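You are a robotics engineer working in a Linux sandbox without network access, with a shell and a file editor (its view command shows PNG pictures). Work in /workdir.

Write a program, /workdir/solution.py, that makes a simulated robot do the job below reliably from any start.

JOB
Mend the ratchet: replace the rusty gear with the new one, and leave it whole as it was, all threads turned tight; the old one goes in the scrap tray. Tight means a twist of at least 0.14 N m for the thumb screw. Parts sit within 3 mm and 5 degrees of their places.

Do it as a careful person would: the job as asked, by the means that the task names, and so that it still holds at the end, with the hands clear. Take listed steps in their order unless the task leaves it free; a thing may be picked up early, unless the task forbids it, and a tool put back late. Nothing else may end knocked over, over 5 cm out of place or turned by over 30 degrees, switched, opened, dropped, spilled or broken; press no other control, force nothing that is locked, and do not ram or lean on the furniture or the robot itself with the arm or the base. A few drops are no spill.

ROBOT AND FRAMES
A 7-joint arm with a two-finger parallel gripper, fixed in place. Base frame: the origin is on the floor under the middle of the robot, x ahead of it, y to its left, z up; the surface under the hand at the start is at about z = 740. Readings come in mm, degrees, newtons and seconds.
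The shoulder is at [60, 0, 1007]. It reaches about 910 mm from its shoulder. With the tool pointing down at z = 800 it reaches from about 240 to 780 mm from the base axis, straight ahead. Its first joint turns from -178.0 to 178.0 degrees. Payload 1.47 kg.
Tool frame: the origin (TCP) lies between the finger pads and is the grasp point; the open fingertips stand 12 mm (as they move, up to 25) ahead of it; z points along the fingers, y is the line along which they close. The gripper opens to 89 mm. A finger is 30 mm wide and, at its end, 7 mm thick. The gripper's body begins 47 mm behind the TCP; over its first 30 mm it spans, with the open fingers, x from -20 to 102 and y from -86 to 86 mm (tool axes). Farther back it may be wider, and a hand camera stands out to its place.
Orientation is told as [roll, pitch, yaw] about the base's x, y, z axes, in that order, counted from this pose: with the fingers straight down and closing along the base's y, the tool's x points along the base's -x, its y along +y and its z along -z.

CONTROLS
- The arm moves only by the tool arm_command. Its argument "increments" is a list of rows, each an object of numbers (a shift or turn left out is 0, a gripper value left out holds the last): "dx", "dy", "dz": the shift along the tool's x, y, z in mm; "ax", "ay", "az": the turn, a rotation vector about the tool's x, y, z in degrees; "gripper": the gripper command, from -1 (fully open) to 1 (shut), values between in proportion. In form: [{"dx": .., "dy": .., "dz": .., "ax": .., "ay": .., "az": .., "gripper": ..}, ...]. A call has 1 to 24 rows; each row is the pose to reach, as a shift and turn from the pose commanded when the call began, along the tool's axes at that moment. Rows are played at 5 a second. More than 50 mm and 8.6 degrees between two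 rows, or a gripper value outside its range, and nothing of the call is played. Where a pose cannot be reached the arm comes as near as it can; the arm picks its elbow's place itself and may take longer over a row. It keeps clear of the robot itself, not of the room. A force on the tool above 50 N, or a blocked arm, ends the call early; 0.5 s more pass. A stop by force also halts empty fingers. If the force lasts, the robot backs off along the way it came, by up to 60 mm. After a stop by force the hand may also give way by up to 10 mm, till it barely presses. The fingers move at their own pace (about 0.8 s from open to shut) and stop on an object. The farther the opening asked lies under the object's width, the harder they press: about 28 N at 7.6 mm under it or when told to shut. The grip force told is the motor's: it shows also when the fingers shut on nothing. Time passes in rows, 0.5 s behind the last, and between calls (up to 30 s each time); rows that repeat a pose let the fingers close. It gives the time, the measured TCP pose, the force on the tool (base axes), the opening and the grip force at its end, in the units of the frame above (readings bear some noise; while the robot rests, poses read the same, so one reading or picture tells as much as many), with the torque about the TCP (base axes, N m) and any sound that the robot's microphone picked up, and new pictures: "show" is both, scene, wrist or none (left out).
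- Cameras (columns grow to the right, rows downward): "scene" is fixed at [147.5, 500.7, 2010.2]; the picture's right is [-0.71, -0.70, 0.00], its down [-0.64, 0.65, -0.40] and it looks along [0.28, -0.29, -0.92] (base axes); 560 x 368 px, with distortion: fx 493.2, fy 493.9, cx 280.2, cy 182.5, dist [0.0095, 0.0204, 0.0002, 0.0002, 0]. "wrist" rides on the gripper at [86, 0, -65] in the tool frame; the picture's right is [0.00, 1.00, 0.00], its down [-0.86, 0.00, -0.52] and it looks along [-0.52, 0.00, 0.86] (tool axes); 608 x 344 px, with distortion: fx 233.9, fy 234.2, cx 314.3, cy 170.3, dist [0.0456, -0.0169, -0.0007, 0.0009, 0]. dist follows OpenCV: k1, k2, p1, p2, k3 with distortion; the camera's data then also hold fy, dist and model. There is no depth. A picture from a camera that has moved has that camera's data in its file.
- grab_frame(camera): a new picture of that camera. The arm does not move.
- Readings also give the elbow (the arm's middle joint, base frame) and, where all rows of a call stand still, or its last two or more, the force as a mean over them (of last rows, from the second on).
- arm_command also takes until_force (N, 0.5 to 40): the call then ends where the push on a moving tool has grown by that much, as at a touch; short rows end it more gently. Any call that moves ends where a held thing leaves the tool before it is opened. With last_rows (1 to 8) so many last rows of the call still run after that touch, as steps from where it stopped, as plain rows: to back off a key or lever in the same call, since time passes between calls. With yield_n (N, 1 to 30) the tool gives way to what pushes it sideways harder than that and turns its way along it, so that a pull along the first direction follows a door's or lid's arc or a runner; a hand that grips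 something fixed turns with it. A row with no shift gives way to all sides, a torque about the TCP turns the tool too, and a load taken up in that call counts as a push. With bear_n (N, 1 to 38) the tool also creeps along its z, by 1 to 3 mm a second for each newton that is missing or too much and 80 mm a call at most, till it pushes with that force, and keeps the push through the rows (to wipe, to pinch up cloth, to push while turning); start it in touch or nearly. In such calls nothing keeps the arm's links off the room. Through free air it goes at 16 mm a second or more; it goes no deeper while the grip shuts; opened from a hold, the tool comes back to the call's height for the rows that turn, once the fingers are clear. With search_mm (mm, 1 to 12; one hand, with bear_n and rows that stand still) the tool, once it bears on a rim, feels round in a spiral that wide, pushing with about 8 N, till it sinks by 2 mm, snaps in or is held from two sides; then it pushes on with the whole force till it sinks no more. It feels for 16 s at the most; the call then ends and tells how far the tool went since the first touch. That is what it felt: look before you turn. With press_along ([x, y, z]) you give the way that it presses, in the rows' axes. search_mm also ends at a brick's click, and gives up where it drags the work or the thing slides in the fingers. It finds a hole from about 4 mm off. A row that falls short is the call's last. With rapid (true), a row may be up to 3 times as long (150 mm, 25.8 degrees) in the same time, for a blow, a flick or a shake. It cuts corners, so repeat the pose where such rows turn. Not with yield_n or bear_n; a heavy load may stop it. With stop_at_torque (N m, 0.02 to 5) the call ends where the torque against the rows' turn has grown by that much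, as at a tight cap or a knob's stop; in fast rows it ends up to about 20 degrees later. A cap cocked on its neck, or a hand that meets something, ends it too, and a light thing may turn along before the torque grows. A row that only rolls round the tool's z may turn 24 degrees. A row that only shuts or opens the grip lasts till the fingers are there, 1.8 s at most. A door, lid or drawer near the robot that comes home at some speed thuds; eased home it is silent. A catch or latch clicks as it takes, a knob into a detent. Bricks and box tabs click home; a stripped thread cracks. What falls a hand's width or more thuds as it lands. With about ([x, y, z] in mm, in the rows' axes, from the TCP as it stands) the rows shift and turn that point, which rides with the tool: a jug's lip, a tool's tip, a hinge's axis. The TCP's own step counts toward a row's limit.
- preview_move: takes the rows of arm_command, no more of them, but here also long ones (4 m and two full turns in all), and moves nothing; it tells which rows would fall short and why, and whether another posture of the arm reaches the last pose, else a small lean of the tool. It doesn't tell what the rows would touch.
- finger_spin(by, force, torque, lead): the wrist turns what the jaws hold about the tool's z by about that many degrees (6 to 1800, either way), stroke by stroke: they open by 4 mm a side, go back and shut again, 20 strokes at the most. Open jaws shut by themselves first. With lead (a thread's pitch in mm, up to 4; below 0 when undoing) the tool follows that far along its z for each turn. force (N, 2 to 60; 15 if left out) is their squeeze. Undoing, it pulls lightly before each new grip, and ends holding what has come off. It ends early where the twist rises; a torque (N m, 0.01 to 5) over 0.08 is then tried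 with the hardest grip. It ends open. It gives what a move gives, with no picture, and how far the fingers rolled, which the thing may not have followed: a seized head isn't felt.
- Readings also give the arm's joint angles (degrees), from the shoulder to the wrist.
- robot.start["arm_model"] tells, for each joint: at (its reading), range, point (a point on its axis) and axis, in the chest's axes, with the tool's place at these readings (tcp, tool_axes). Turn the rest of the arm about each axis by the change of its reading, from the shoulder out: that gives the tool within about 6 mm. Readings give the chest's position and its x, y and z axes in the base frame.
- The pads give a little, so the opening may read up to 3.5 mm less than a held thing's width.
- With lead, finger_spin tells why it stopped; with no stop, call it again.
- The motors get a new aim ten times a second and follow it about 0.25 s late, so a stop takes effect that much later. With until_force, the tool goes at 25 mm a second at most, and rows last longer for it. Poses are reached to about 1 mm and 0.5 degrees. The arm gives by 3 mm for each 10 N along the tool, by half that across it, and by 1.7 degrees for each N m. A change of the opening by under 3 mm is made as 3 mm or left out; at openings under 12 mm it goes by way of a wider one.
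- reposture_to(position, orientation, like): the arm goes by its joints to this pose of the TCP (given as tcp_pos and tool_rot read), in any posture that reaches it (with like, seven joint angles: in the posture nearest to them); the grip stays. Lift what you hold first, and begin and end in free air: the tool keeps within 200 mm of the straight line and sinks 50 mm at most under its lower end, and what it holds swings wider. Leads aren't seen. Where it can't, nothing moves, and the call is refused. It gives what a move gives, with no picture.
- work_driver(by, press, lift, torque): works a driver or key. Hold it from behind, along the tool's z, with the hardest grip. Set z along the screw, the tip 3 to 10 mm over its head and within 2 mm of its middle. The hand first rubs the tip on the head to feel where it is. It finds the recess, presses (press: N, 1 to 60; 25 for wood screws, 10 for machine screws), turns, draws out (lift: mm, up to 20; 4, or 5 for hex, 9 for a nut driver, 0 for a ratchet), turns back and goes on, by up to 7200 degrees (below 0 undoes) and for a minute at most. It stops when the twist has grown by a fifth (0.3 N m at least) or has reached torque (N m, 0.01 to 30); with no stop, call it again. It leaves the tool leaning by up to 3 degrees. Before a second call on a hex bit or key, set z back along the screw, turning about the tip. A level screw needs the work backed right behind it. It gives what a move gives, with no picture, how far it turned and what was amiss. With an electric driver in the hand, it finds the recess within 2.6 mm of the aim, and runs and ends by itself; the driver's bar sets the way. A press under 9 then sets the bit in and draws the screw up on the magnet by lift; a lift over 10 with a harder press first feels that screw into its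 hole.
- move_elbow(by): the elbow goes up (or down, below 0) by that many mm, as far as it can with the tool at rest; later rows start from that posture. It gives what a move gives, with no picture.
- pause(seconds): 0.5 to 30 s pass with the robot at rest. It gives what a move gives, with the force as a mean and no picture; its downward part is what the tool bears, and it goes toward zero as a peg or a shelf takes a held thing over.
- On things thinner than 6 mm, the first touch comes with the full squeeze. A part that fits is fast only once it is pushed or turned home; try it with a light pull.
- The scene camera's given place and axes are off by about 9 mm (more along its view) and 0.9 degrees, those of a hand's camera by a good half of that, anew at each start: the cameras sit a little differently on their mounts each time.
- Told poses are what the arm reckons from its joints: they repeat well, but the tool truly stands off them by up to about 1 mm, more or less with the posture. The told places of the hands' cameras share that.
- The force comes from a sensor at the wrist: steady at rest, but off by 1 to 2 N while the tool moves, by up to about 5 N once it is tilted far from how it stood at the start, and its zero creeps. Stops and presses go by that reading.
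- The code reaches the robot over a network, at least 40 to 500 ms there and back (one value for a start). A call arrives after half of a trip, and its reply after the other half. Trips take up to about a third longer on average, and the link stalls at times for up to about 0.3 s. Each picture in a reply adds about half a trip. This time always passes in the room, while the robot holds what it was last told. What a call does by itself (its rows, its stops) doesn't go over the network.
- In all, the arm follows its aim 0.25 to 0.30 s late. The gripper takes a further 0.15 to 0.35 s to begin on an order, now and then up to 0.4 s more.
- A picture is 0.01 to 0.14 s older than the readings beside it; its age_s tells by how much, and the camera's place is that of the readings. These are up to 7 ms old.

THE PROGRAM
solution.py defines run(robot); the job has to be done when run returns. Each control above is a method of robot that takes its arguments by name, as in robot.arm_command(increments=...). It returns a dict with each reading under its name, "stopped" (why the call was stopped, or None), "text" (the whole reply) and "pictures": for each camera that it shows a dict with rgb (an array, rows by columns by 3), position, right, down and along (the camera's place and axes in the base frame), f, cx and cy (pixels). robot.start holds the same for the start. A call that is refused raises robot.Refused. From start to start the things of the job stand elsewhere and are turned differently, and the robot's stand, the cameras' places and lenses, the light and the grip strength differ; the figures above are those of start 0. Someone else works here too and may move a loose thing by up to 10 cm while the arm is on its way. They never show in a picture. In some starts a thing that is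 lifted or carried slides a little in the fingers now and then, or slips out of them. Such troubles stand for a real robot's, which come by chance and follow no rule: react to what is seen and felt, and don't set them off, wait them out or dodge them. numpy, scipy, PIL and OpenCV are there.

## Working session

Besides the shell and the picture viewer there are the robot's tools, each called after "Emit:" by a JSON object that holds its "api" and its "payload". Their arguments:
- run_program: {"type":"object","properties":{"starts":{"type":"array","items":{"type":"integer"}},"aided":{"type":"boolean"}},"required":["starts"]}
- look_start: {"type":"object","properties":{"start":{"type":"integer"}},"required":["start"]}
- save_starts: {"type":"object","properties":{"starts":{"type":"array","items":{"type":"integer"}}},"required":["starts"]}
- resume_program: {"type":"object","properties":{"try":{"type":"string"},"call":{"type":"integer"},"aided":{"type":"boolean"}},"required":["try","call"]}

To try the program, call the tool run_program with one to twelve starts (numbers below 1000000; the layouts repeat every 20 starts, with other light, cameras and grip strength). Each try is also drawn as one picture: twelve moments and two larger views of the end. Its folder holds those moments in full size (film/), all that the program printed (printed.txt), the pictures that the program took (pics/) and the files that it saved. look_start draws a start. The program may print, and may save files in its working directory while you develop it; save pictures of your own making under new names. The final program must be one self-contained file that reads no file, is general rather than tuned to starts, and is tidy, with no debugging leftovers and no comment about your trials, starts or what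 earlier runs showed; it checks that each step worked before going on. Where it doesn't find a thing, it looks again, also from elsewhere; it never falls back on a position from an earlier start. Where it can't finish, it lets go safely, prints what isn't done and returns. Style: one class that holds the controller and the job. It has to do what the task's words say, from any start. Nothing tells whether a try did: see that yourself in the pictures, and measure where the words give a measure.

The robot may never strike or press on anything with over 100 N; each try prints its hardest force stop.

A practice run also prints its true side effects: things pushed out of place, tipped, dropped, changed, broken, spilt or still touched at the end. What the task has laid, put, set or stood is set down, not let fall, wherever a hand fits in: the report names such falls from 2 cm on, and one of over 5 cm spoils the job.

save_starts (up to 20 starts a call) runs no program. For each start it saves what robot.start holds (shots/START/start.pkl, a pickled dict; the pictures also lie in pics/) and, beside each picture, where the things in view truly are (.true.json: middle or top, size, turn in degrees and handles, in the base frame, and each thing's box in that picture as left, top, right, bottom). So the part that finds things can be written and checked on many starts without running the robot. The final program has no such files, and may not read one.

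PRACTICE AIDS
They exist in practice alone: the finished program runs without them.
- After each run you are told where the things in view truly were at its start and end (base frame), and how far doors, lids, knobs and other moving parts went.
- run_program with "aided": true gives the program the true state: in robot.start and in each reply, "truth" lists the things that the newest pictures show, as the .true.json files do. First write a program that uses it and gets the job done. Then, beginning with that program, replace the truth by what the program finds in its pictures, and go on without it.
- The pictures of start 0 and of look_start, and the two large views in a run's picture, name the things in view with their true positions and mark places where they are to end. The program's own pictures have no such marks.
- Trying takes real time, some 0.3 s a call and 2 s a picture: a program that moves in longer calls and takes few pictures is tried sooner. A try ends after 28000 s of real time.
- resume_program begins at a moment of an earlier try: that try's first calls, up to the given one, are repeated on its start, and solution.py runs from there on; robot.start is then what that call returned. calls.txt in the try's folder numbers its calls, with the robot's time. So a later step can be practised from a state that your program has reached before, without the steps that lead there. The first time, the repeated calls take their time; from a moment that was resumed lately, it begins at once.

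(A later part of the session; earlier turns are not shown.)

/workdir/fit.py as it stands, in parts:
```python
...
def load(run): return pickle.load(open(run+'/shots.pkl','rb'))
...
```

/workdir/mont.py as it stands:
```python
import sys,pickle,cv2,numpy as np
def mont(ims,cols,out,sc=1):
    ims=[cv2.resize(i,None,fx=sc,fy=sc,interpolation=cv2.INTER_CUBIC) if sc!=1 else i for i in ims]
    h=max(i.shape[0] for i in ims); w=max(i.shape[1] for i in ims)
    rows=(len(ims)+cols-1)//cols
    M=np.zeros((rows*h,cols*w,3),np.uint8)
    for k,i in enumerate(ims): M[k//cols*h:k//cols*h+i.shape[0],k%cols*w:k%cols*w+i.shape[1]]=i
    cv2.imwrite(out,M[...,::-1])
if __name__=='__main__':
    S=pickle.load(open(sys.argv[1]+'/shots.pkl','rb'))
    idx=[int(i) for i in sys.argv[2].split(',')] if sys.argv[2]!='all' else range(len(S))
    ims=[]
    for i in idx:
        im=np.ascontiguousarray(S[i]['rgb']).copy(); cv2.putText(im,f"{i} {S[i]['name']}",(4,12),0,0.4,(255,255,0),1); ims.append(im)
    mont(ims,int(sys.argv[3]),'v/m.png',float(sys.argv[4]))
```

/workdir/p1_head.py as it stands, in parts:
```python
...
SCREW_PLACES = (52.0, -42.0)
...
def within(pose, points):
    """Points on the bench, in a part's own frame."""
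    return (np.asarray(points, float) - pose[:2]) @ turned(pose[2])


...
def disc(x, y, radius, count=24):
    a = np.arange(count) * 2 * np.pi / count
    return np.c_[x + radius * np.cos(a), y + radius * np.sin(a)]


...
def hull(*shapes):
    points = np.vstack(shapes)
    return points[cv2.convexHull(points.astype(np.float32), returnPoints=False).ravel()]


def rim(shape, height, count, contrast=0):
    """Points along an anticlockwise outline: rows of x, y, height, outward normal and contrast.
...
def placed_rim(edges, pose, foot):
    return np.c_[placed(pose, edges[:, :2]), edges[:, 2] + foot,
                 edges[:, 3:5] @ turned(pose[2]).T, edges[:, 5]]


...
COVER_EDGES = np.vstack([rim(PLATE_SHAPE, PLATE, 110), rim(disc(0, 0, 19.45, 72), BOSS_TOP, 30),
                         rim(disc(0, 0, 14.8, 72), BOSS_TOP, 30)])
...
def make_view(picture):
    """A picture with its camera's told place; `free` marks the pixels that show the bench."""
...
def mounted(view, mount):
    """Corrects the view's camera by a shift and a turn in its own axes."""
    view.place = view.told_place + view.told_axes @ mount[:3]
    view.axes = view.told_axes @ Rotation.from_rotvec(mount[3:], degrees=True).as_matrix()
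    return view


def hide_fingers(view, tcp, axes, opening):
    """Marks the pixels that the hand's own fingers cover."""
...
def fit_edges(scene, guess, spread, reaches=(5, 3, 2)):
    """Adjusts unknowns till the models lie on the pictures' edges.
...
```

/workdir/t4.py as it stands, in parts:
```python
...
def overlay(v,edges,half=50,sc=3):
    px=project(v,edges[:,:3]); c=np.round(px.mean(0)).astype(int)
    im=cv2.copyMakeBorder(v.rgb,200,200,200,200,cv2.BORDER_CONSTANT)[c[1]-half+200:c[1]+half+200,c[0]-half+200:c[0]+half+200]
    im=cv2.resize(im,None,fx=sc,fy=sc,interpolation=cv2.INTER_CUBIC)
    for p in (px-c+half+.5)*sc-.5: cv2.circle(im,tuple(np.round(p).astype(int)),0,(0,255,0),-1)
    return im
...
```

View /workdir/v/m.png

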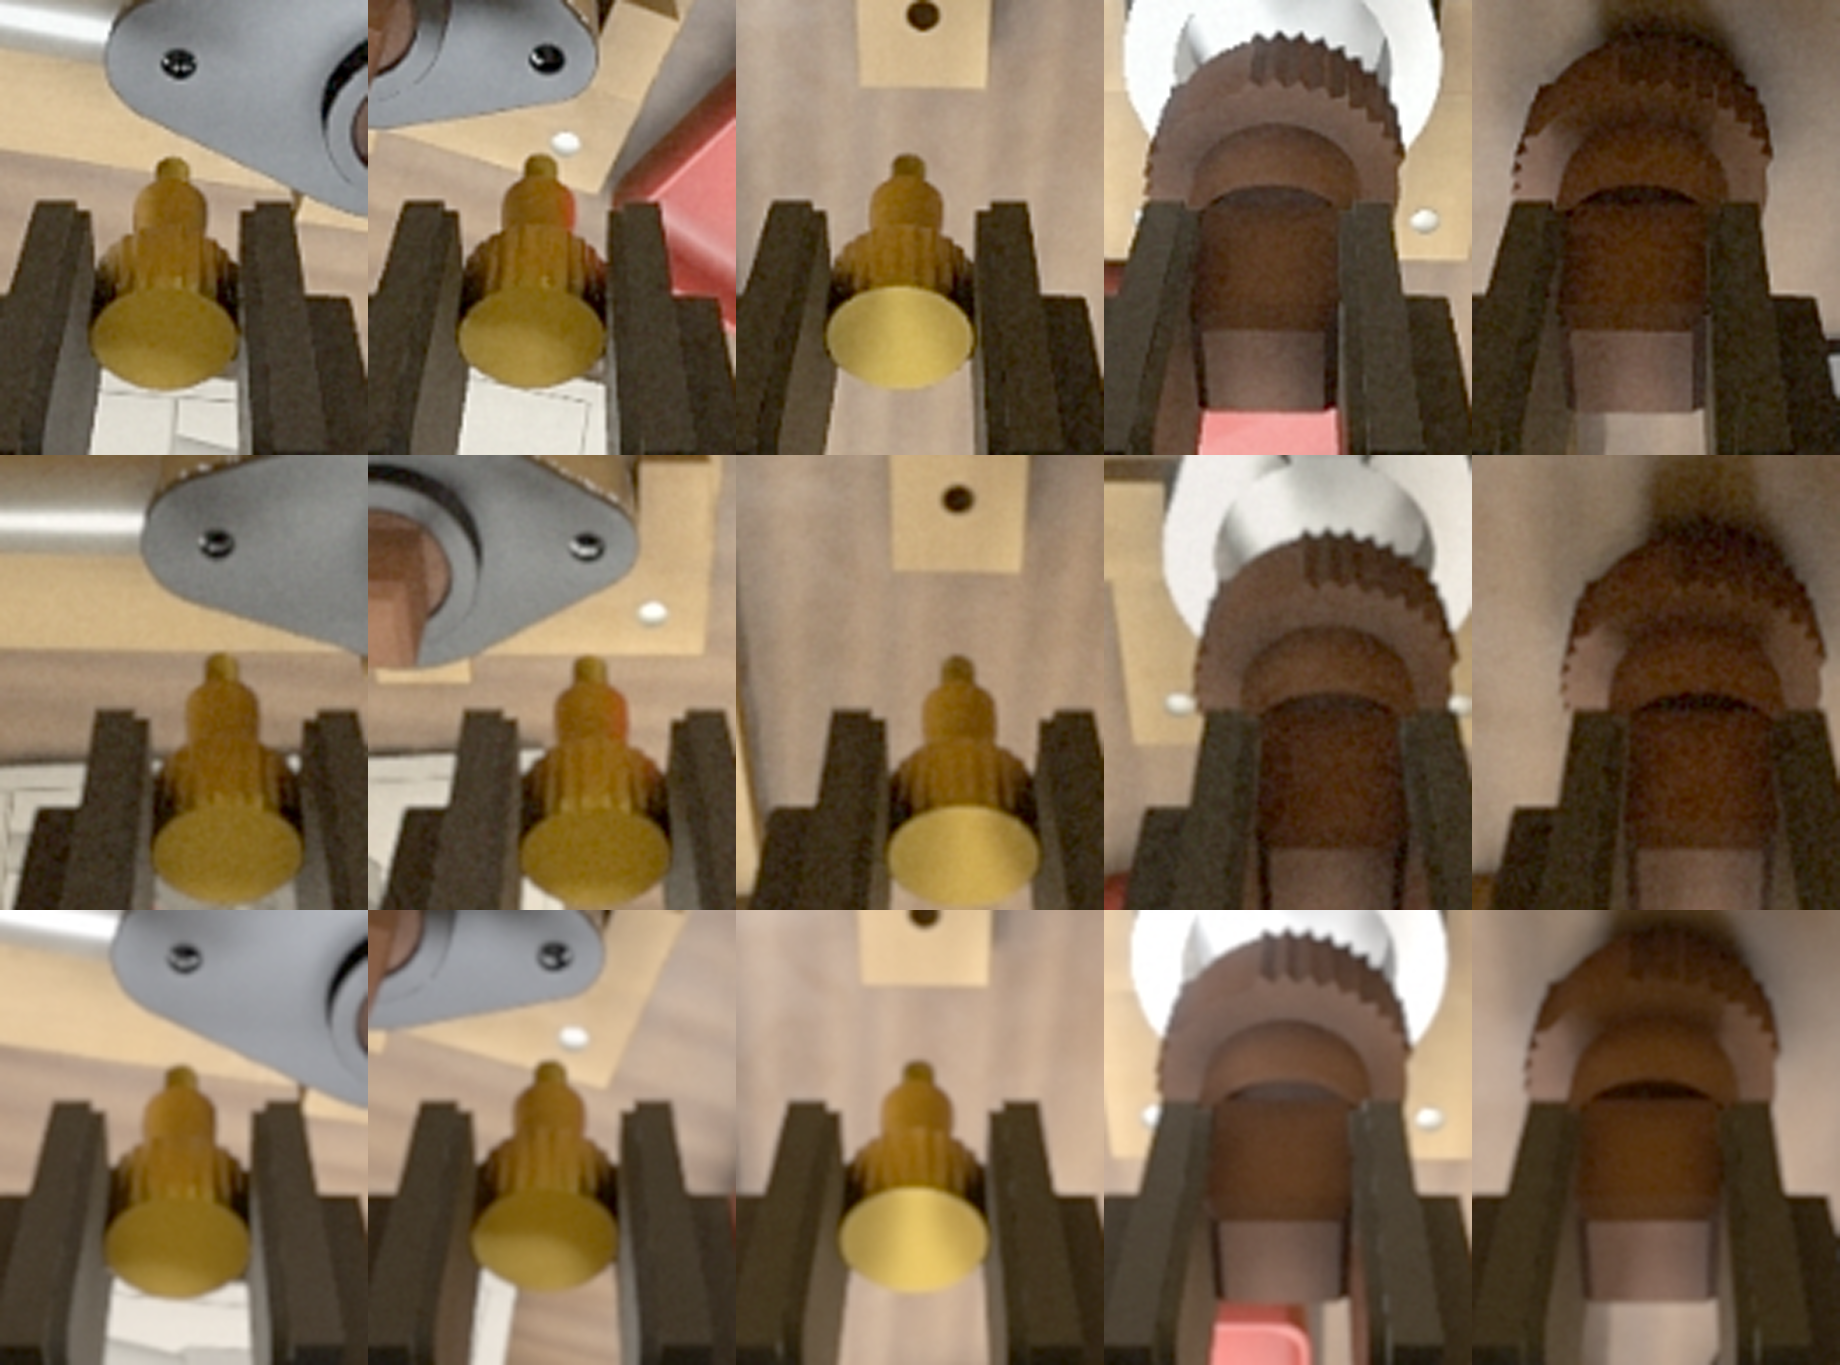

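```bash
cd /workdir && cat > t6.py <<'EOF'
from p1_head import *
from mont import mont
from t4 import overlay
import pickle
np.set_printoptions(precision=2,suppress=True,linewidth=200)
UP=np.diag([1.,-1,-1])
def seen_from(view,place,axes):
    return SimpleNamespace(**{**vars(view),'place':(view.place-place)@axes,'axes':axes.T@view.axes})
def near(e,c=0.3): return e[e[:,3]>c]
def V(d,hide=True):
    v=mounted(make_view(d),d['mount'])
    return hide_fingers(v,d['tcp'],d['axes'],d['w']) if hide else v
def inh(v,d,x):
    G=d['axes']@UP
    return seen_from(v,d['tcp']+G@x[:3],G@Rotation.from_rotvec(x[3:6],degrees=True).as_matrix())
def screw(p):
    return np.vstack([rim(disc(0,0,p[0],60),40,40),near(rim(disc(0,0,p[1],60),p[2],40),.45),near(rim(disc(0,0,p[3],60),p[4],30),.1),near(rim(disc(0,0,p[5],60),0,20),.1)])
if __name__=='__main__':
  ims=[]
  for r in ('runs/008_start13','runs/008_start2','runs/008_start3'):
    S=pickle.load(open(r+'/shots.pkl','rb'))
    for i in (10,11,17,18):
        d=S[i]; v=V(d,False)
        tz=[t for t in d['truth'] if t['name']=='thumb screw' and t['centre'][2]>815][0]
        z=tz['foot_top_z'][0]-d['tcp'][2]
        g=np.r_[0,0,z,0,0,0,9.6,10.3,26,6.5,12,3]
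        x,sh=fit_edges(lambda x:[(inh(v,d,x),screw(x[6:]))],g,np.r_[3,1,.3,.3,3,.1,1,1,5,2,.3,.3],(6,4,3,2))
        print(r,i,round(z,1),x,np.round(sh,2),tz['tilt'])
        ims.append(overlay(inh(v,d,x),screw(x[6:]),50,4))
  mont(ims,4,'v/m.png')
EOF
python3 t6.py
cat > t7.py <<'EOF'
from t6 import *
def body(p):
    shape=hull(disc(-42,0,p[0],72),disc(0,0,p[1],72),disc(52,0,p[2],72))
    return np.vstack([rim(shape,38,110,1),rim(disc(0,0,p[3],72),38,40)]+[rim(disc(u,0,p[4]),38,14,-1) for u in SCREW_PLACES])
def cover(p):
    return np.vstack([COVER_EDGES]+[rim(disc(u,0,p[0]),5,14) for u in SCREW_PLACES])
ims=[]
for r in ('runs/008_start13','runs/008_start2','runs/008_start3'):
    S=pickle.load(open(r+'/shots.pkl','rb'))
    for i in (38,39,40,41,42):
        d=S[i]; v=V(d)
        x,sh=fit_edges(lambda x:[(v,placed_rim(body(x[3:]),x[:3],d['bench']))],np.r_[d['ratchet'],11.1,32.9,15.6,23,3],np.r_[5,5,3,1,1,1,1,1.])
        print(r,i,x[:3]-d['ratchet'],x[3:],np.round(sh,2))
        if r.endswith('13'): ims.append(overlay(v,placed_rim(body(x[3:]),x[:3],d['bench']),130,2))
    for i in (25,26,27,28,29):
        d=S[i]; v=V(d)
        x,sh=fit_edges(lambda x:[(inh(v,d,x),cover(x[6:]))],np.r_[0,0,-32,0,0,0,3.5],np.r_[3,1,3,.5,3,3,1.])
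        print(r,i,'cover',x,np.round(sh,2),[ (t['foot_top_z'][0]-d['tcp'][2]).round(1) for t in d['truth'] if t['name']=='cover plate'])
        if r.endswith('13'): ims.append(overlay(inh(v,d,x),cover(x[6:]),130,2))
mont(ims,4,'v/m2.png')
EOF
python3 t7.py
```

```text
runs/008_start13 10 -55.0 [ -2.42   0.18 -55.     0.45   0.09  -0.     9.68  -5.87  10.67   6.36  11.89   2.88] [0.88] 0
runs/008_start13 11 -54.6 [ -1.77   0.24 -54.6    0.39   0.12   0.     9.7   10.14  28.16   6.26  11.89   2.73] [0.95] 0
runs/008_start13 17 -54.4 [ -1.07  -0.06 -54.4    0.44  -0.27  -0.     9.64  10.16  28.22   6.33  11.9    2.78] [0.91] 1
runs/008_start13 18 -53.6 [ -1.49   1.55 -53.61   0.44  -0.25   0.     9.7   10.22  28.19   5.95  10.8    2.88] [0.95] 1
runs/008_start2 10 -53.8 [ -1.78   0.17 -53.79   0.19   0.51  -0.     9.49  10.11  28.55   6.25  11.95   2.95] [0.88] 1
runs/008_start2 11 -54.3 [ -0.44   0.03 -54.3    0.23  -0.36   0.     9.64   9.99  28.19   6.14  11.94   2.53] [0.96] 1
runs/008_start2 17 -54.2 [ -2.52  -0.05 -54.2    0.11   0.32   0.     9.55   2.62  15.02   5.91  10.95   2.94] [0.87] 1
runs/008_start2 18 -53.9 [ -1.26  -0.09 -53.91   0.08  -0.16   0.     9.64  10.11  28.4    5.89  11.19   2.53] [0.97] 1
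runs/008_start3 10 -51.2 [ -1.85   0.22 -51.2    0.73   0.93   0.     9.57  10.12  23.98   6.15  11.91   2.55] [0.79] 1
runs/008_start3 11 -51.3 [ -1.7    0.44 -51.31   0.54   0.59  -0.     9.68   9.93  28.23   6.03  11.93   2.33] [0.96] 1
runs/008_start3 17 -52.3 [ -1.    -0.2  -52.31   0.1    0.57  -0.     9.52   9.65  27.73   6.03  11.94   2.28] [0.88] 1
runs/008_start3 18 -52.2 [ -0.91   0.43 -52.21   0.12   0.35   0.     9.64   9.95  28.35   6.02  11.92   2.16] [0.96] 1
runs/008_start13 38 [-0.   -0.1   0.01] [11.01 33.03 15.84 22.74  3.42] [1.]
runs/008_start13 39 [-0.01  0.34  0.04] [10.98 33.11 15.78 22.82  3.46] [1.]
runs/008_start13 40 [-0.06  0.09  0.03] [11.02 33.   16.02 22.79  3.51] [0.96]
runs/008_start13 41 [-0.23  0.22  0.06] [11.25 32.95 16.23 22.88  3.48] [0.88]
runs/008_start13 42 [-0.38 -0.5  -0.08] [11.13 33.14 15.94 22.83  3.43] [0.9]
runs/008_start13 25 cover [ -0.4    0.25 -30.99   0.34   1.    -0.13   3.99] [0.67] [np.float64(-32.1)]
runs/008_start13 26 cover [  0.2    0.2  -31.01  -0.02  -1.01   0.03   3.8 ] [0.85] [np.float64(-32.2)]
runs/008_start13 27 cover [  0.41  -0.17 -31.01  -0.01  -1.05  -0.09   3.78] [0.91] [np.float64(-32.1)]
runs/008_start13 28 cover [ -0.65  -0.11 -31.81  -0.06   2.29  -0.65   3.68] [0.88] [np.float64(-36.6)]
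runs/008_start13 29 cover [  0.     0.11 -32.    -0.02  -0.6   -0.45   3.82] [0.9] [np.float64(-32.9)]
runs/008_start2 38 [-0.01  0.13  0.02] [11.01 33.04 15.83 22.65  3.29] [1.]
runs/008_start2 39 [0.05 0.6  0.07] [10.98 33.07 15.88 22.69  3.3 ] [1.]
runs/008_start2 40 [0.2  0.38 0.05] [10.97 32.99 15.98 22.61  3.47] [0.97]
runs/008_start2 41 [-0.2  -0.16  0.06] [11.07 32.91 16.08 22.73  3.47] [0.88]
runs/008_start2 42 [-0.26 -0.26 -0.01] [11.14 33.07 15.83 22.74  3.26] [0.89]
runs/008_start2 25 cover [  0.76   0.08 -29.85  -0.06  -0.8    0.4    3.61] [0.52] [np.float64(-31.1)]
runs/008_start2 26 cover [  0.45   0.05 -30.08  -0.09  -0.92   0.31   3.65] [0.82] [np.float64(-32.2)]
runs/008_start2 27 cover [  0.63   0.4  -29.78  -0.07  -0.83   0.28   3.76] [0.86] [np.float64(-31.9)]
runs/008_start2 28 cover [  0.43   0.32 -29.97  -0.38  -0.89   0.14   3.6 ] [0.9] [np.float64(-31.5)]
runs/008_start2 29 cover [  0.64   0.03 -30.43  -0.01  -0.62   0.28   3.74] [0.9] [np.float64(-31.4)]
runs/008_start3 38 [-0.    0.18 -0.13] [11.1  33.11 15.71 22.67  3.24] [1.]
runs/008_start3 39 [ 0.27  0.31 -0.08] [11.04 33.16 15.6  22.7   3.33] [1.]
runs/008_start3 40 [-0.17  0.51 -0.04] [11.06 33.09 16.06 22.65  3.44] [0.97]
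runs/008_start3 41 [-0.45  0.36  0.02] [11.17 32.84 16.07 22.68  3.42] [0.97]
runs/008_start3 42 [ 0.09 -0.02 -0.13] [11.12 33.09 15.8  22.72  3.27] [0.9]
runs/008_start3 25 cover [ -0.41   0.31 -30.36   0.1    0.06  -0.05   3.88] [0.66] [np.float64(-30.9)]
runs/008_start3 26 cover [  0.05   0.26 -30.41   0.01  -0.88   0.1    3.63] [0.84] [np.float64(-31.6)]
runs/008_start3 27 cover [ -0.89   0.   -30.51  -0.02  -0.7    0.08   3.81] [0.84] [np.float64(-31.8)]
runs/008_start3 28 cover [ -0.43   0.29 -30.81  -0.16  -0.56  -0.16   3.45] [0.88] [np.float64(-31.3)]
runs/008_start3 29 cover [ -0.52  -0.06 -30.72  -0.11  -0.28   0.02   3.78] [0.86] [np.float64(-31.2)]
```

View /workdir/v/m.png

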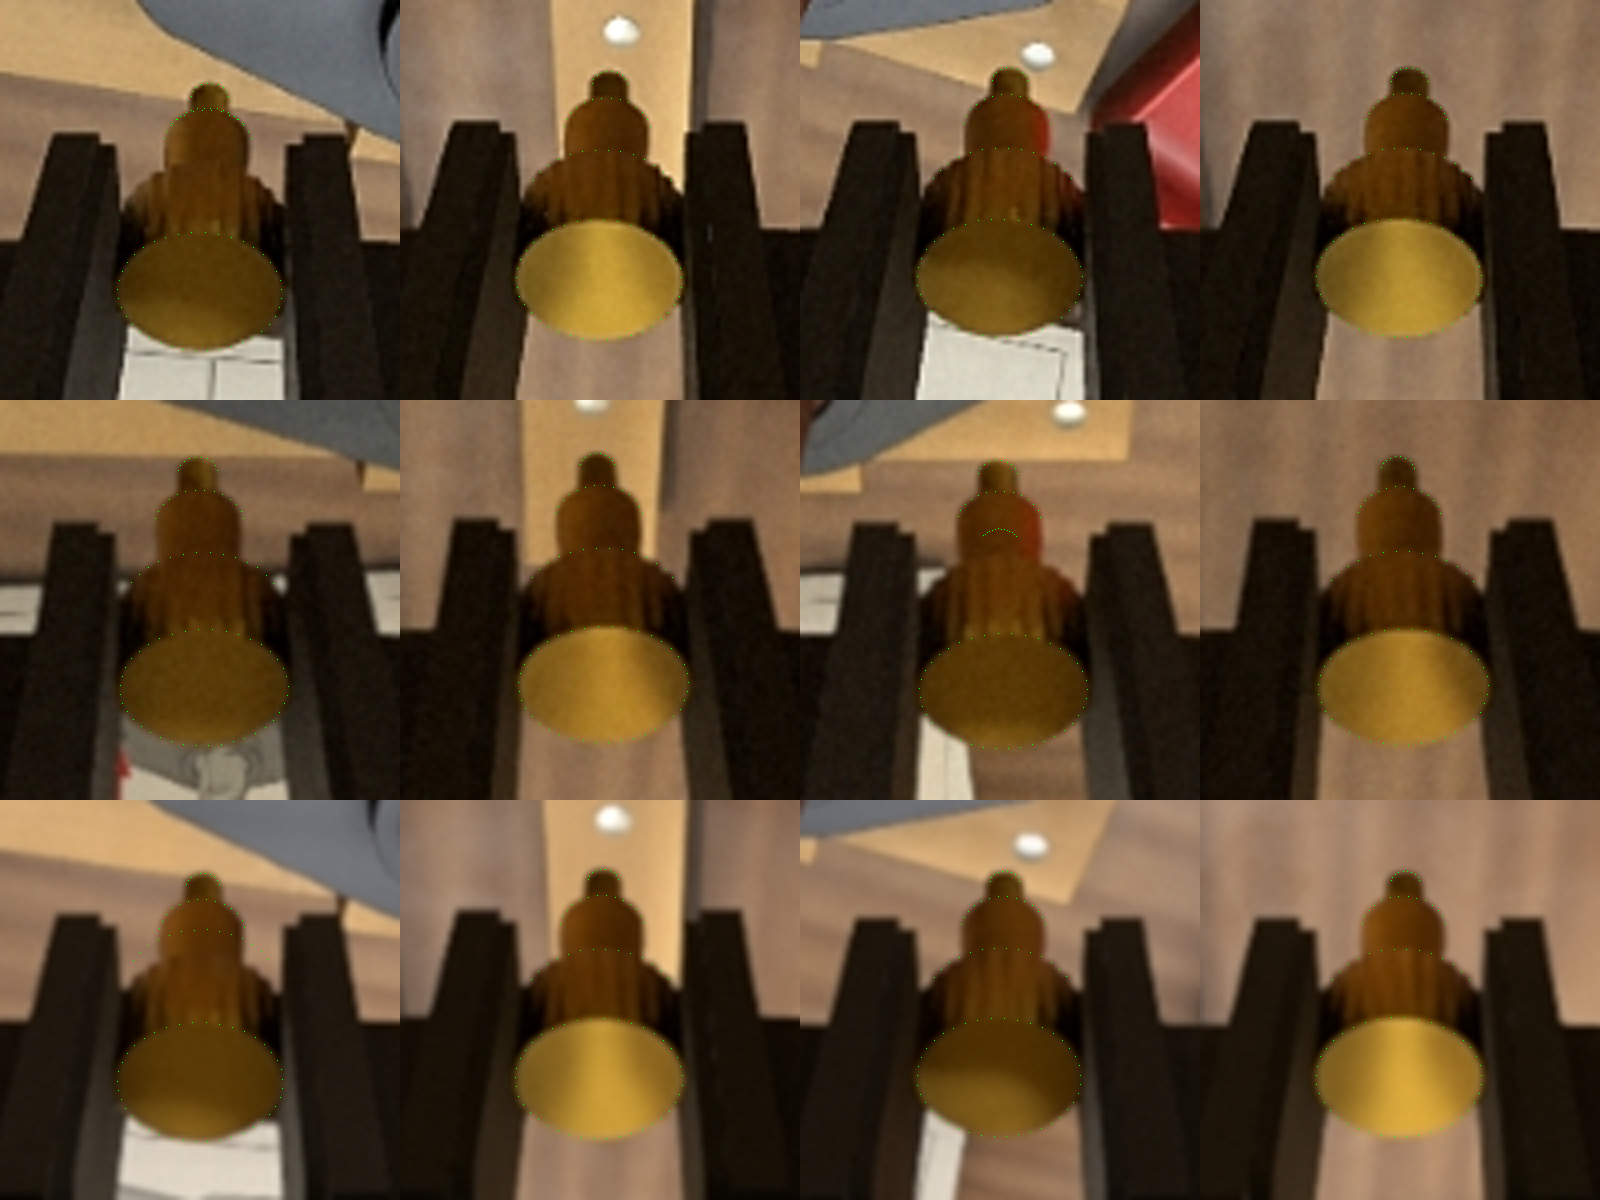

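View /workdir/v/m2.png

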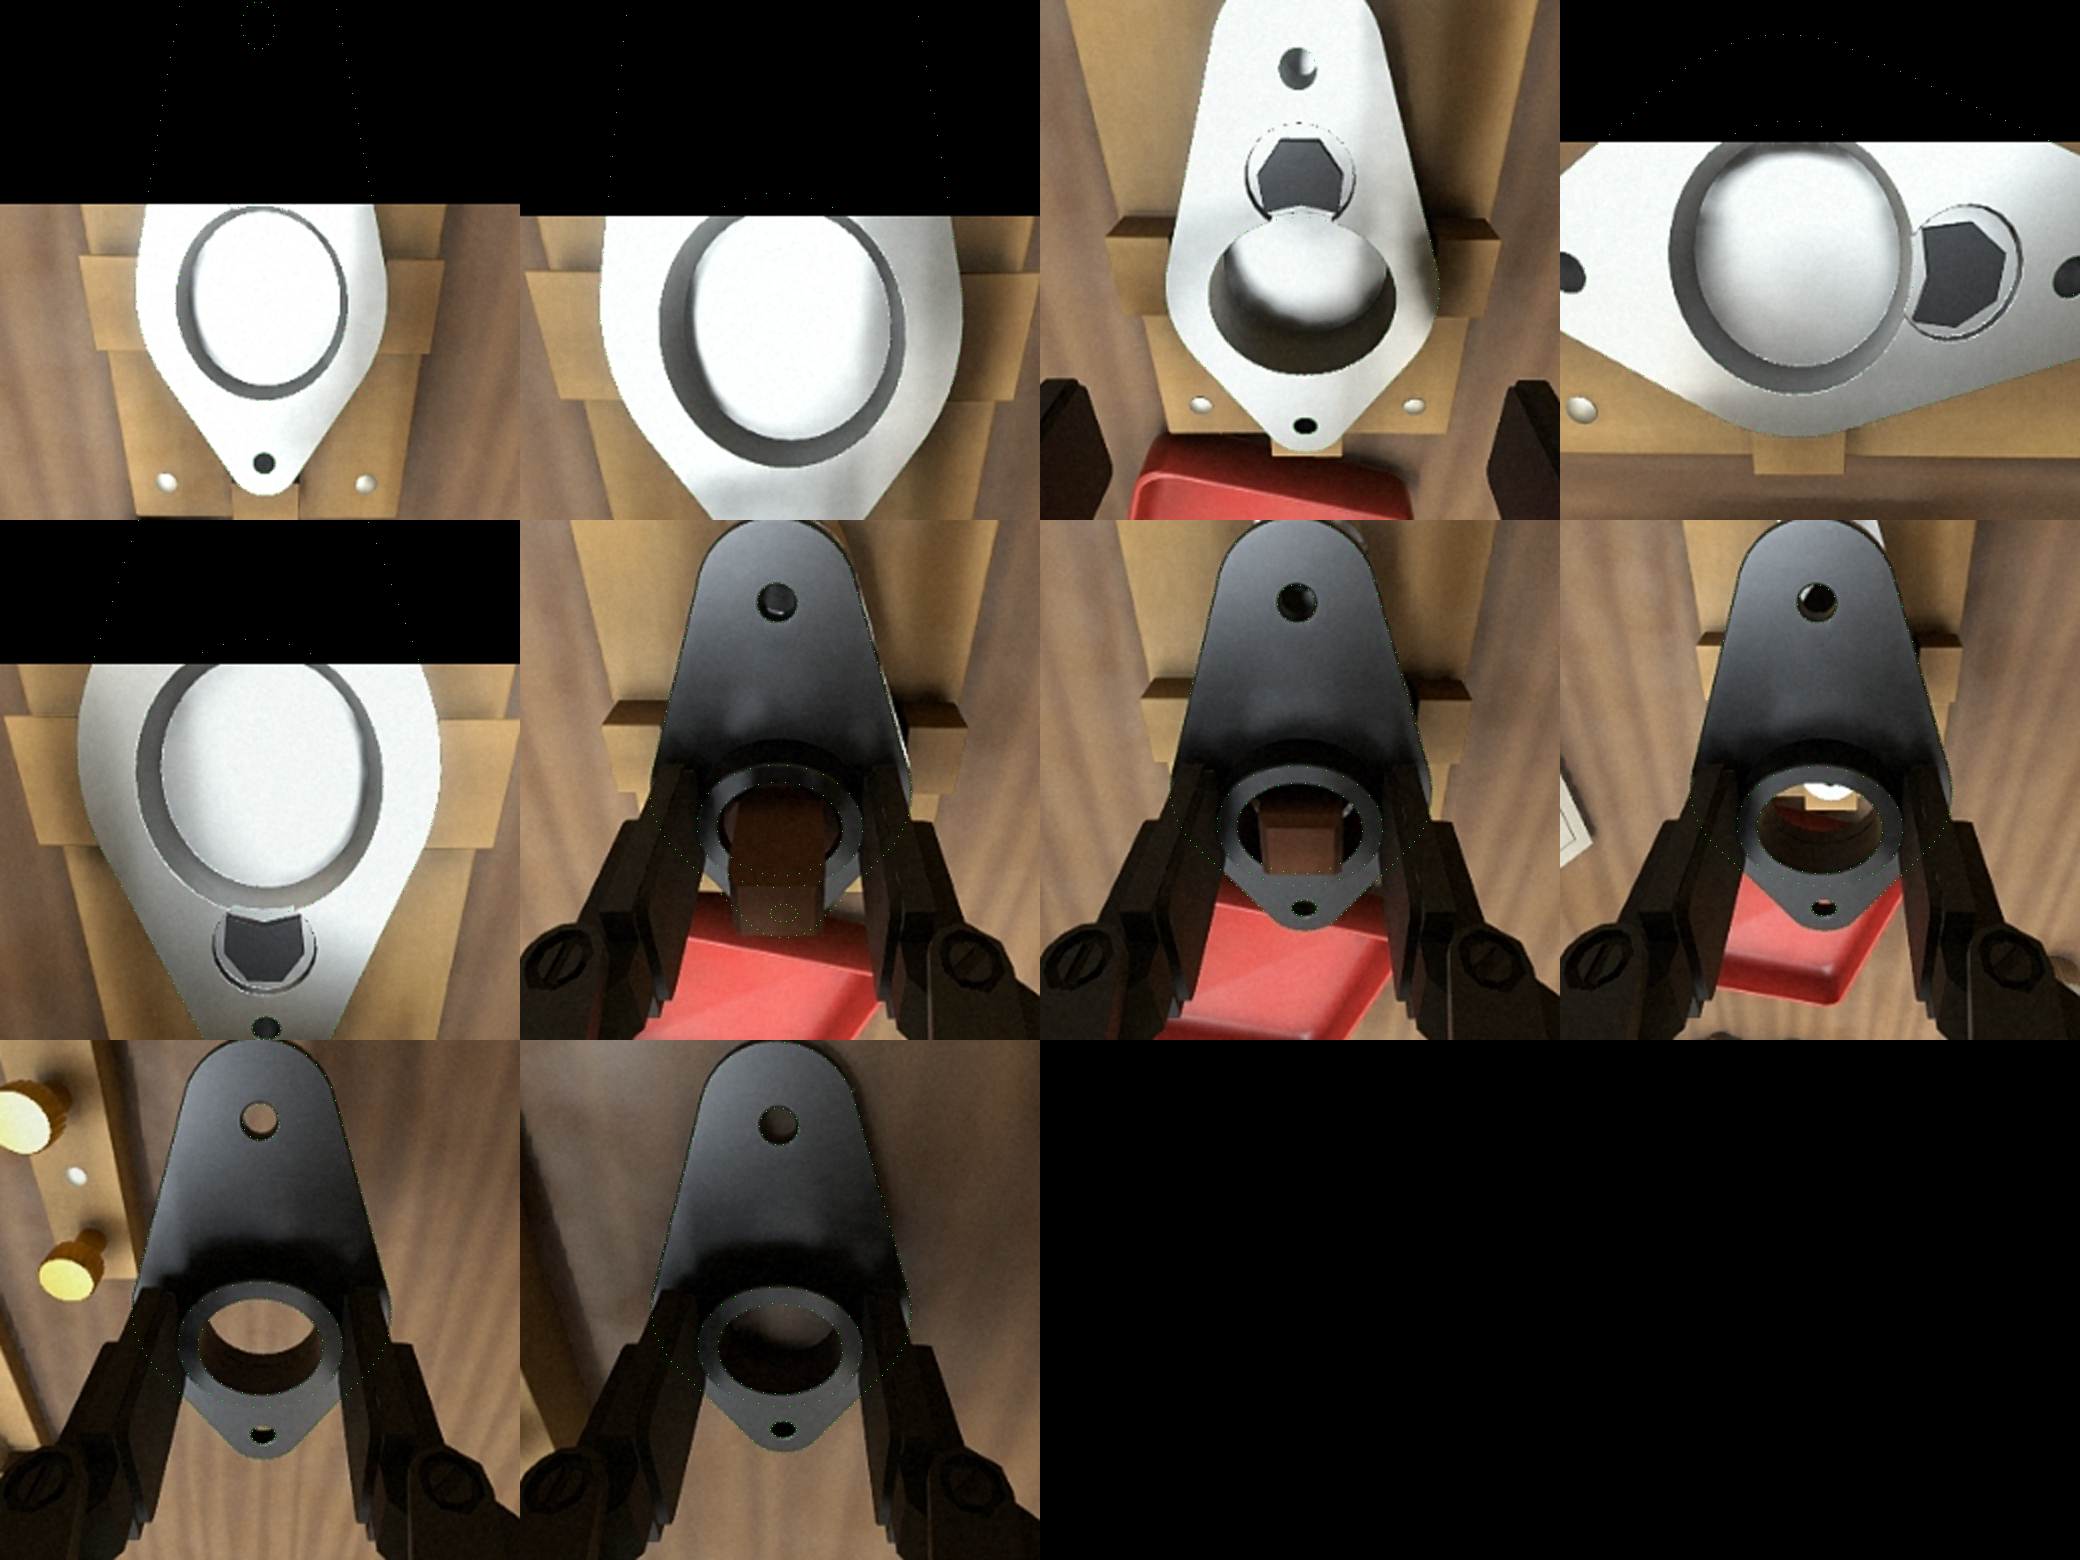

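```bash
cd /workdir && cat > t8.py <<'EOF'
from p1_head import *
import pickle,json
np.set_printoptions(precision=0,suppress=True,linewidth=200)
for s in range(20):
    t=json.load(open(f'shots/{s}/pics/000_scene.true.json'))['things']
    try: t+=json.load(open(f'shots/{s}/pics/000_wrist.true.json'))['things']
    except Exception as e: pass
    def g(n):
        l=[x for x in t if x['name']==n and 'centre' in x]; return l[0] if l else None
    r=g('rusty gear'); R=np.r_[r['centre'][:2],r['yaw']]
    ng,tr,lf=g('new gear'),g('scrap tray'),g('ratchet leaflet')
    o=f'{s} R{R} '
    if ng: o+=f"gear {within(R,ng['centre'][:2])} r{np.hypot(*ng['centre'][:2]):.0f} "
    if tr: o+=f"tray {within(R,tr['centre'][:2])} r{np.hypot(*tr['centre'][:2]):.0f} "
    if lf:
        L=np.r_[lf['centre'][:2],lf['yaw']]
        o+=f"leaf {within(R,L[:2])} {lf['size']} "
        for n,p in (('gear',ng),('tray',tr),('rat',r)):
            if p: o+=f"{n}@leaf {within(L,p['centre'][:2])+(0,lf['size'][1]/2)} "
    print(o)
print(sorted({x['name'] for s in range(20) for x in json.load(open(f'shots/{s}/pics/000_scene.true.json'))['things']}))
d=pickle.load(open('shots/0/start.pkl','rb')); print(d['arm_model'])
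EOF
python3 t8.py
```

```text
0 R[630. 190. -90.] gear [  74. -106.] r537 tray [-152. -168.] r575 
1 R[680. -60. -90.] gear [-131. -196.] r489 
2 R[680.  40. -90.] gear [ -94. -211.] r488 
3 R[630.  90. -90.] gear [ -64. -126.] r527 
4 R[630.  90. -90.] gear [54. 88.] r719 
5 R[730. -60. -90.] gear [-135. -114.] r621 tray [-200.   50.] r792 
6 R[630.  40. -90.] gear [-150. -111.] r553 
7 R[630.  90. -90.] gear [-154. -127.] r559 
8 R[680.  40. -90.] gear [-156.  -63.] r647 
9 R[630.  90. -90.] gear [ -81. -123.] r535 
10 R[630. -60. -90.] gear [ -93. -163.] r468 
11 R[630. -10. -90.] gear [ -54. -133.] r499 
12 R[630. -10. -90.] gear [-221.  -81.] r588 tray [-200.   50.] r706 
13 R[630.  90. -90.] gear [-242. -145.] r588 
14 R[ 680. -110.  -90.] gear [ -40. -134.] r550 
15 R[680.  90. -90.] gear [-192. -153.] r598 
16 R[630.  90. -90.] gear [-68.  99.] r746 
17 R[630.  90. -90.] gear [ -37. -164.] r483 tray [-200.   50.] r739 
18 R[630.  90. -90.] gear [-185. -168.] r538 tray [-142.   50.] r718 
19 R[ 509. -453. -135.] gear [ -40. -157.] r529 
['cover plate', 'new gear', 'ratchet body', 'rusty gear', 'scrap tray', 'thumb screw', 'yellow t-shirt']
{'at': [57.43, -30.0, -22.86, 119.89, -11.19, 88.18, -142.17], 'range': [[-175.0, 175.0], [-116.0, 118.0], [-175.0, 175.0], [-3.0, 181.0], [-175.0, 175.0], [-95.0, 178.0], [-175.0, 175.0]], 'point': [[60.0, 0.0, 0.0], [60.0, 0.0, 0.0], [-18.9, -123.5, 253.7], [20.9, -99.1, 277.9], [302.7, 100.0, 342.9], [302.7, 100.0, 342.9], [362.8, 146.5, 245.9]], 'axis': [[0.0, 0.0, 1.0], [-0.8428, 0.5383, 0.0], [-0.2691, -0.4214, 0.866], [-0.5955, 0.7795, 0.1942], [0.7903, 0.6118, -0.0321], [-0.6121, 0.7908, 0.0002], [-0.0004, -0.0001, -1.0]], 'slides': [False, False, False, False, False, False, False], 'tcp': [362.7, 146.5, 96.1], 'tool_axes':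 [[-1.0, 0.0015, 0.0004], [0.0015, 1.0, -0.0001], [-0.0004, -0.0001, -1.0]]}
```

```bash
cd /workdir && cat > t8.py <<'EOF'
from p1_head import *
import pickle,json,glob
from mont import mont
np.set_printoptions(precision=0,suppress=True,linewidth=200)
ims=[]
for r in sorted(glob.glob('runs/005_*')+glob.glob('runs/007_*')):
    S=pickle.load(open(r+'/shots.pkl','rb'))
    t=[x for d in S for x in (d['truth'] or [])]
    def g(n):
        l=[x for x in t if x['name']==n and 'centre' in x]; return l[-1] if l else None
    rr=g('rusty gear'); R=np.r_[rr['centre'][:2],rr['yaw']]
    ng,tr,lf=g('new gear'),g('scrap tray'),g('ratchet leaflet')
    o=f'{r} R{R} '
    if ng: o+=f"gear {within(R,ng['centre'][:2])} "
    if tr: o+=f"tray {within(R,tr['centre'][:2])} r{np.hypot(*tr['centre'][:2]):.0f} "
    if lf:
        L=np.r_[lf['centre'][:2],lf['yaw']]
        o+=f"leaf {within(R,L[:2])} {lf['size'][1]} "
        for n,p in (('gear',ng),('tray',tr),('rat',rr)):
            if p: o+=f"{n}@leaf {within(L,p['centre'][:2])+(0,lf['size'][1]/2)} "
    print(o)
    if r.endswith(('start4','start16','start5','start19')): ims+= [S[0]['rgb'],S[1]['rgb'],S[-1]['rgb']]
mont(ims,3,'v/m.png')
EOF
python3 t8.py
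```

```text
runs/005_start0 R[630. 190. -90.] gear [  26. -133.] tray [-152. -168.] r575 leaf [151. 196.] 193.0 gear@leaf [-113. -237.] tray@leaf [-290. -278.] rat@leaf [-144. -105.] 
runs/005_start1 R[680. -60. -90.] gear [-131. -196.] tray [-200.   50.] r743 leaf [110. 192.] 193.0 gear@leaf [-234. -296.] tray@leaf [-307.  -51.] rat@leaf [-107.  -97.] 
runs/005_start11 R[630. -10. -90.] gear [ -54. -133.] tray [-200.   50.] r706 leaf [141. 224.] 193.0 gear@leaf [-170. -273.] tray@leaf [-328. -101.] rat@leaf [-125. -137.] 
runs/005_start12 R[630. -10. -90.] gear [-221.  -81.] tray [-200.   50.] r706 leaf [152. 225.] 193.0 gear@leaf [-393. -183.] tray@leaf [-363.  -54.] rat@leaf [-167. -117.] 
runs/005_start15 R[680.  90. -90.] gear [-192. -153.] tray [-164.   27.] r751 leaf [ 40. 244.] 193.0 gear@leaf [-239. -296.] tray@leaf [-208. -117.] rat@leaf [ -44. -147.] 
runs/005_start16 R[630.  90. -90.] gear [-68.  99.] tray [-183.    7.] r693 leaf [-23. 252.] 193.0 gear@leaf [-45. -56.] tray@leaf [-160. -148.] rat@leaf [  23. -156.] 
runs/005_start19 R[ 509. -453. -135.] gear [ -40. -157.] tray [-173.   12.] r724 leaf [165. 231.] 193.0 gear@leaf [-184. -302.] tray@leaf [-326. -140.] rat@leaf [-152. -143.] 
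runs/005_start4 R[630.  90. -90.] gear [54. 88.] tray [-200.   50.] r739 leaf [121. 239.] 193.0 gear@leaf [-67. -54.] tray@leaf [-321.  -92.] rat@leaf [-121. -142.] 
runs/005_start5 R[730. -60. -90.] gear [-135. -114.] tray [-200.   50.] r792 leaf [150. 222.] 193.0 gear@leaf [-302. -224.] tray@leaf [-359.  -57.] rat@leaf [-161. -117.] 
runs/005_start6 R[630.  40. -90.] gear [-150. -111.] tray [-200.   50.] r721 leaf [ 94. 246.] 193.0 gear@leaf [-238. -265.] tray@leaf [-291. -105.] rat@leaf [ -90. -151.] 
runs/005_start8 R[680.  40. -90.] gear [-156.  -63.] tray [-200.   50.] r768 leaf [-36. 230.] 193.0 gear@leaf [-135. -190.] tray@leaf [-173.  -75.] rat@leaf [  24. -135.] 
runs/005_start9 R[630.  90. -90.] gear [ -81. -123.] tray [-135.   -4.] r665 leaf [ 61. 230.] 193.0 gear@leaf [-117. -266.] tray@leaf [-179. -151.] rat@leaf [ -45. -137.] 
runs/007_start10 R[630. -60. -90.] gear [ -93. -163.] tray [-150.  -39.] r598 leaf [ 20. 210.] 193.0 gear@leaf [ -67. -287.] tray@leaf [-138. -171.] rat@leaf [   6. -114.] 
runs/007_start13 R[630.  90. -90.] gear [-242. -145.] tray [-160.   28.] r704 leaf [ 90. 239.] 193.0 gear@leaf [-358. -263.] tray@leaf [-264.  -97.] rat@leaf [-106. -136.] 
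runs/007_start2 R[680.  40. -90.] gear [ -94. -211.] tray [-188.   12.] r729 leaf [173. 204.] 193.0 gear@leaf [-295. -299.] tray@leaf [-374.  -70.] rat@leaf [-187.  -95.] 
runs/007_start3 R[630.  90. -90.] gear [ -64. -126.] tray [-200.   50.] r739 leaf [130. 245.] 193.0 gear@leaf [-207. -268.] tray@leaf [-337.  -87.] rat@leaf [-138. -144.] 
```

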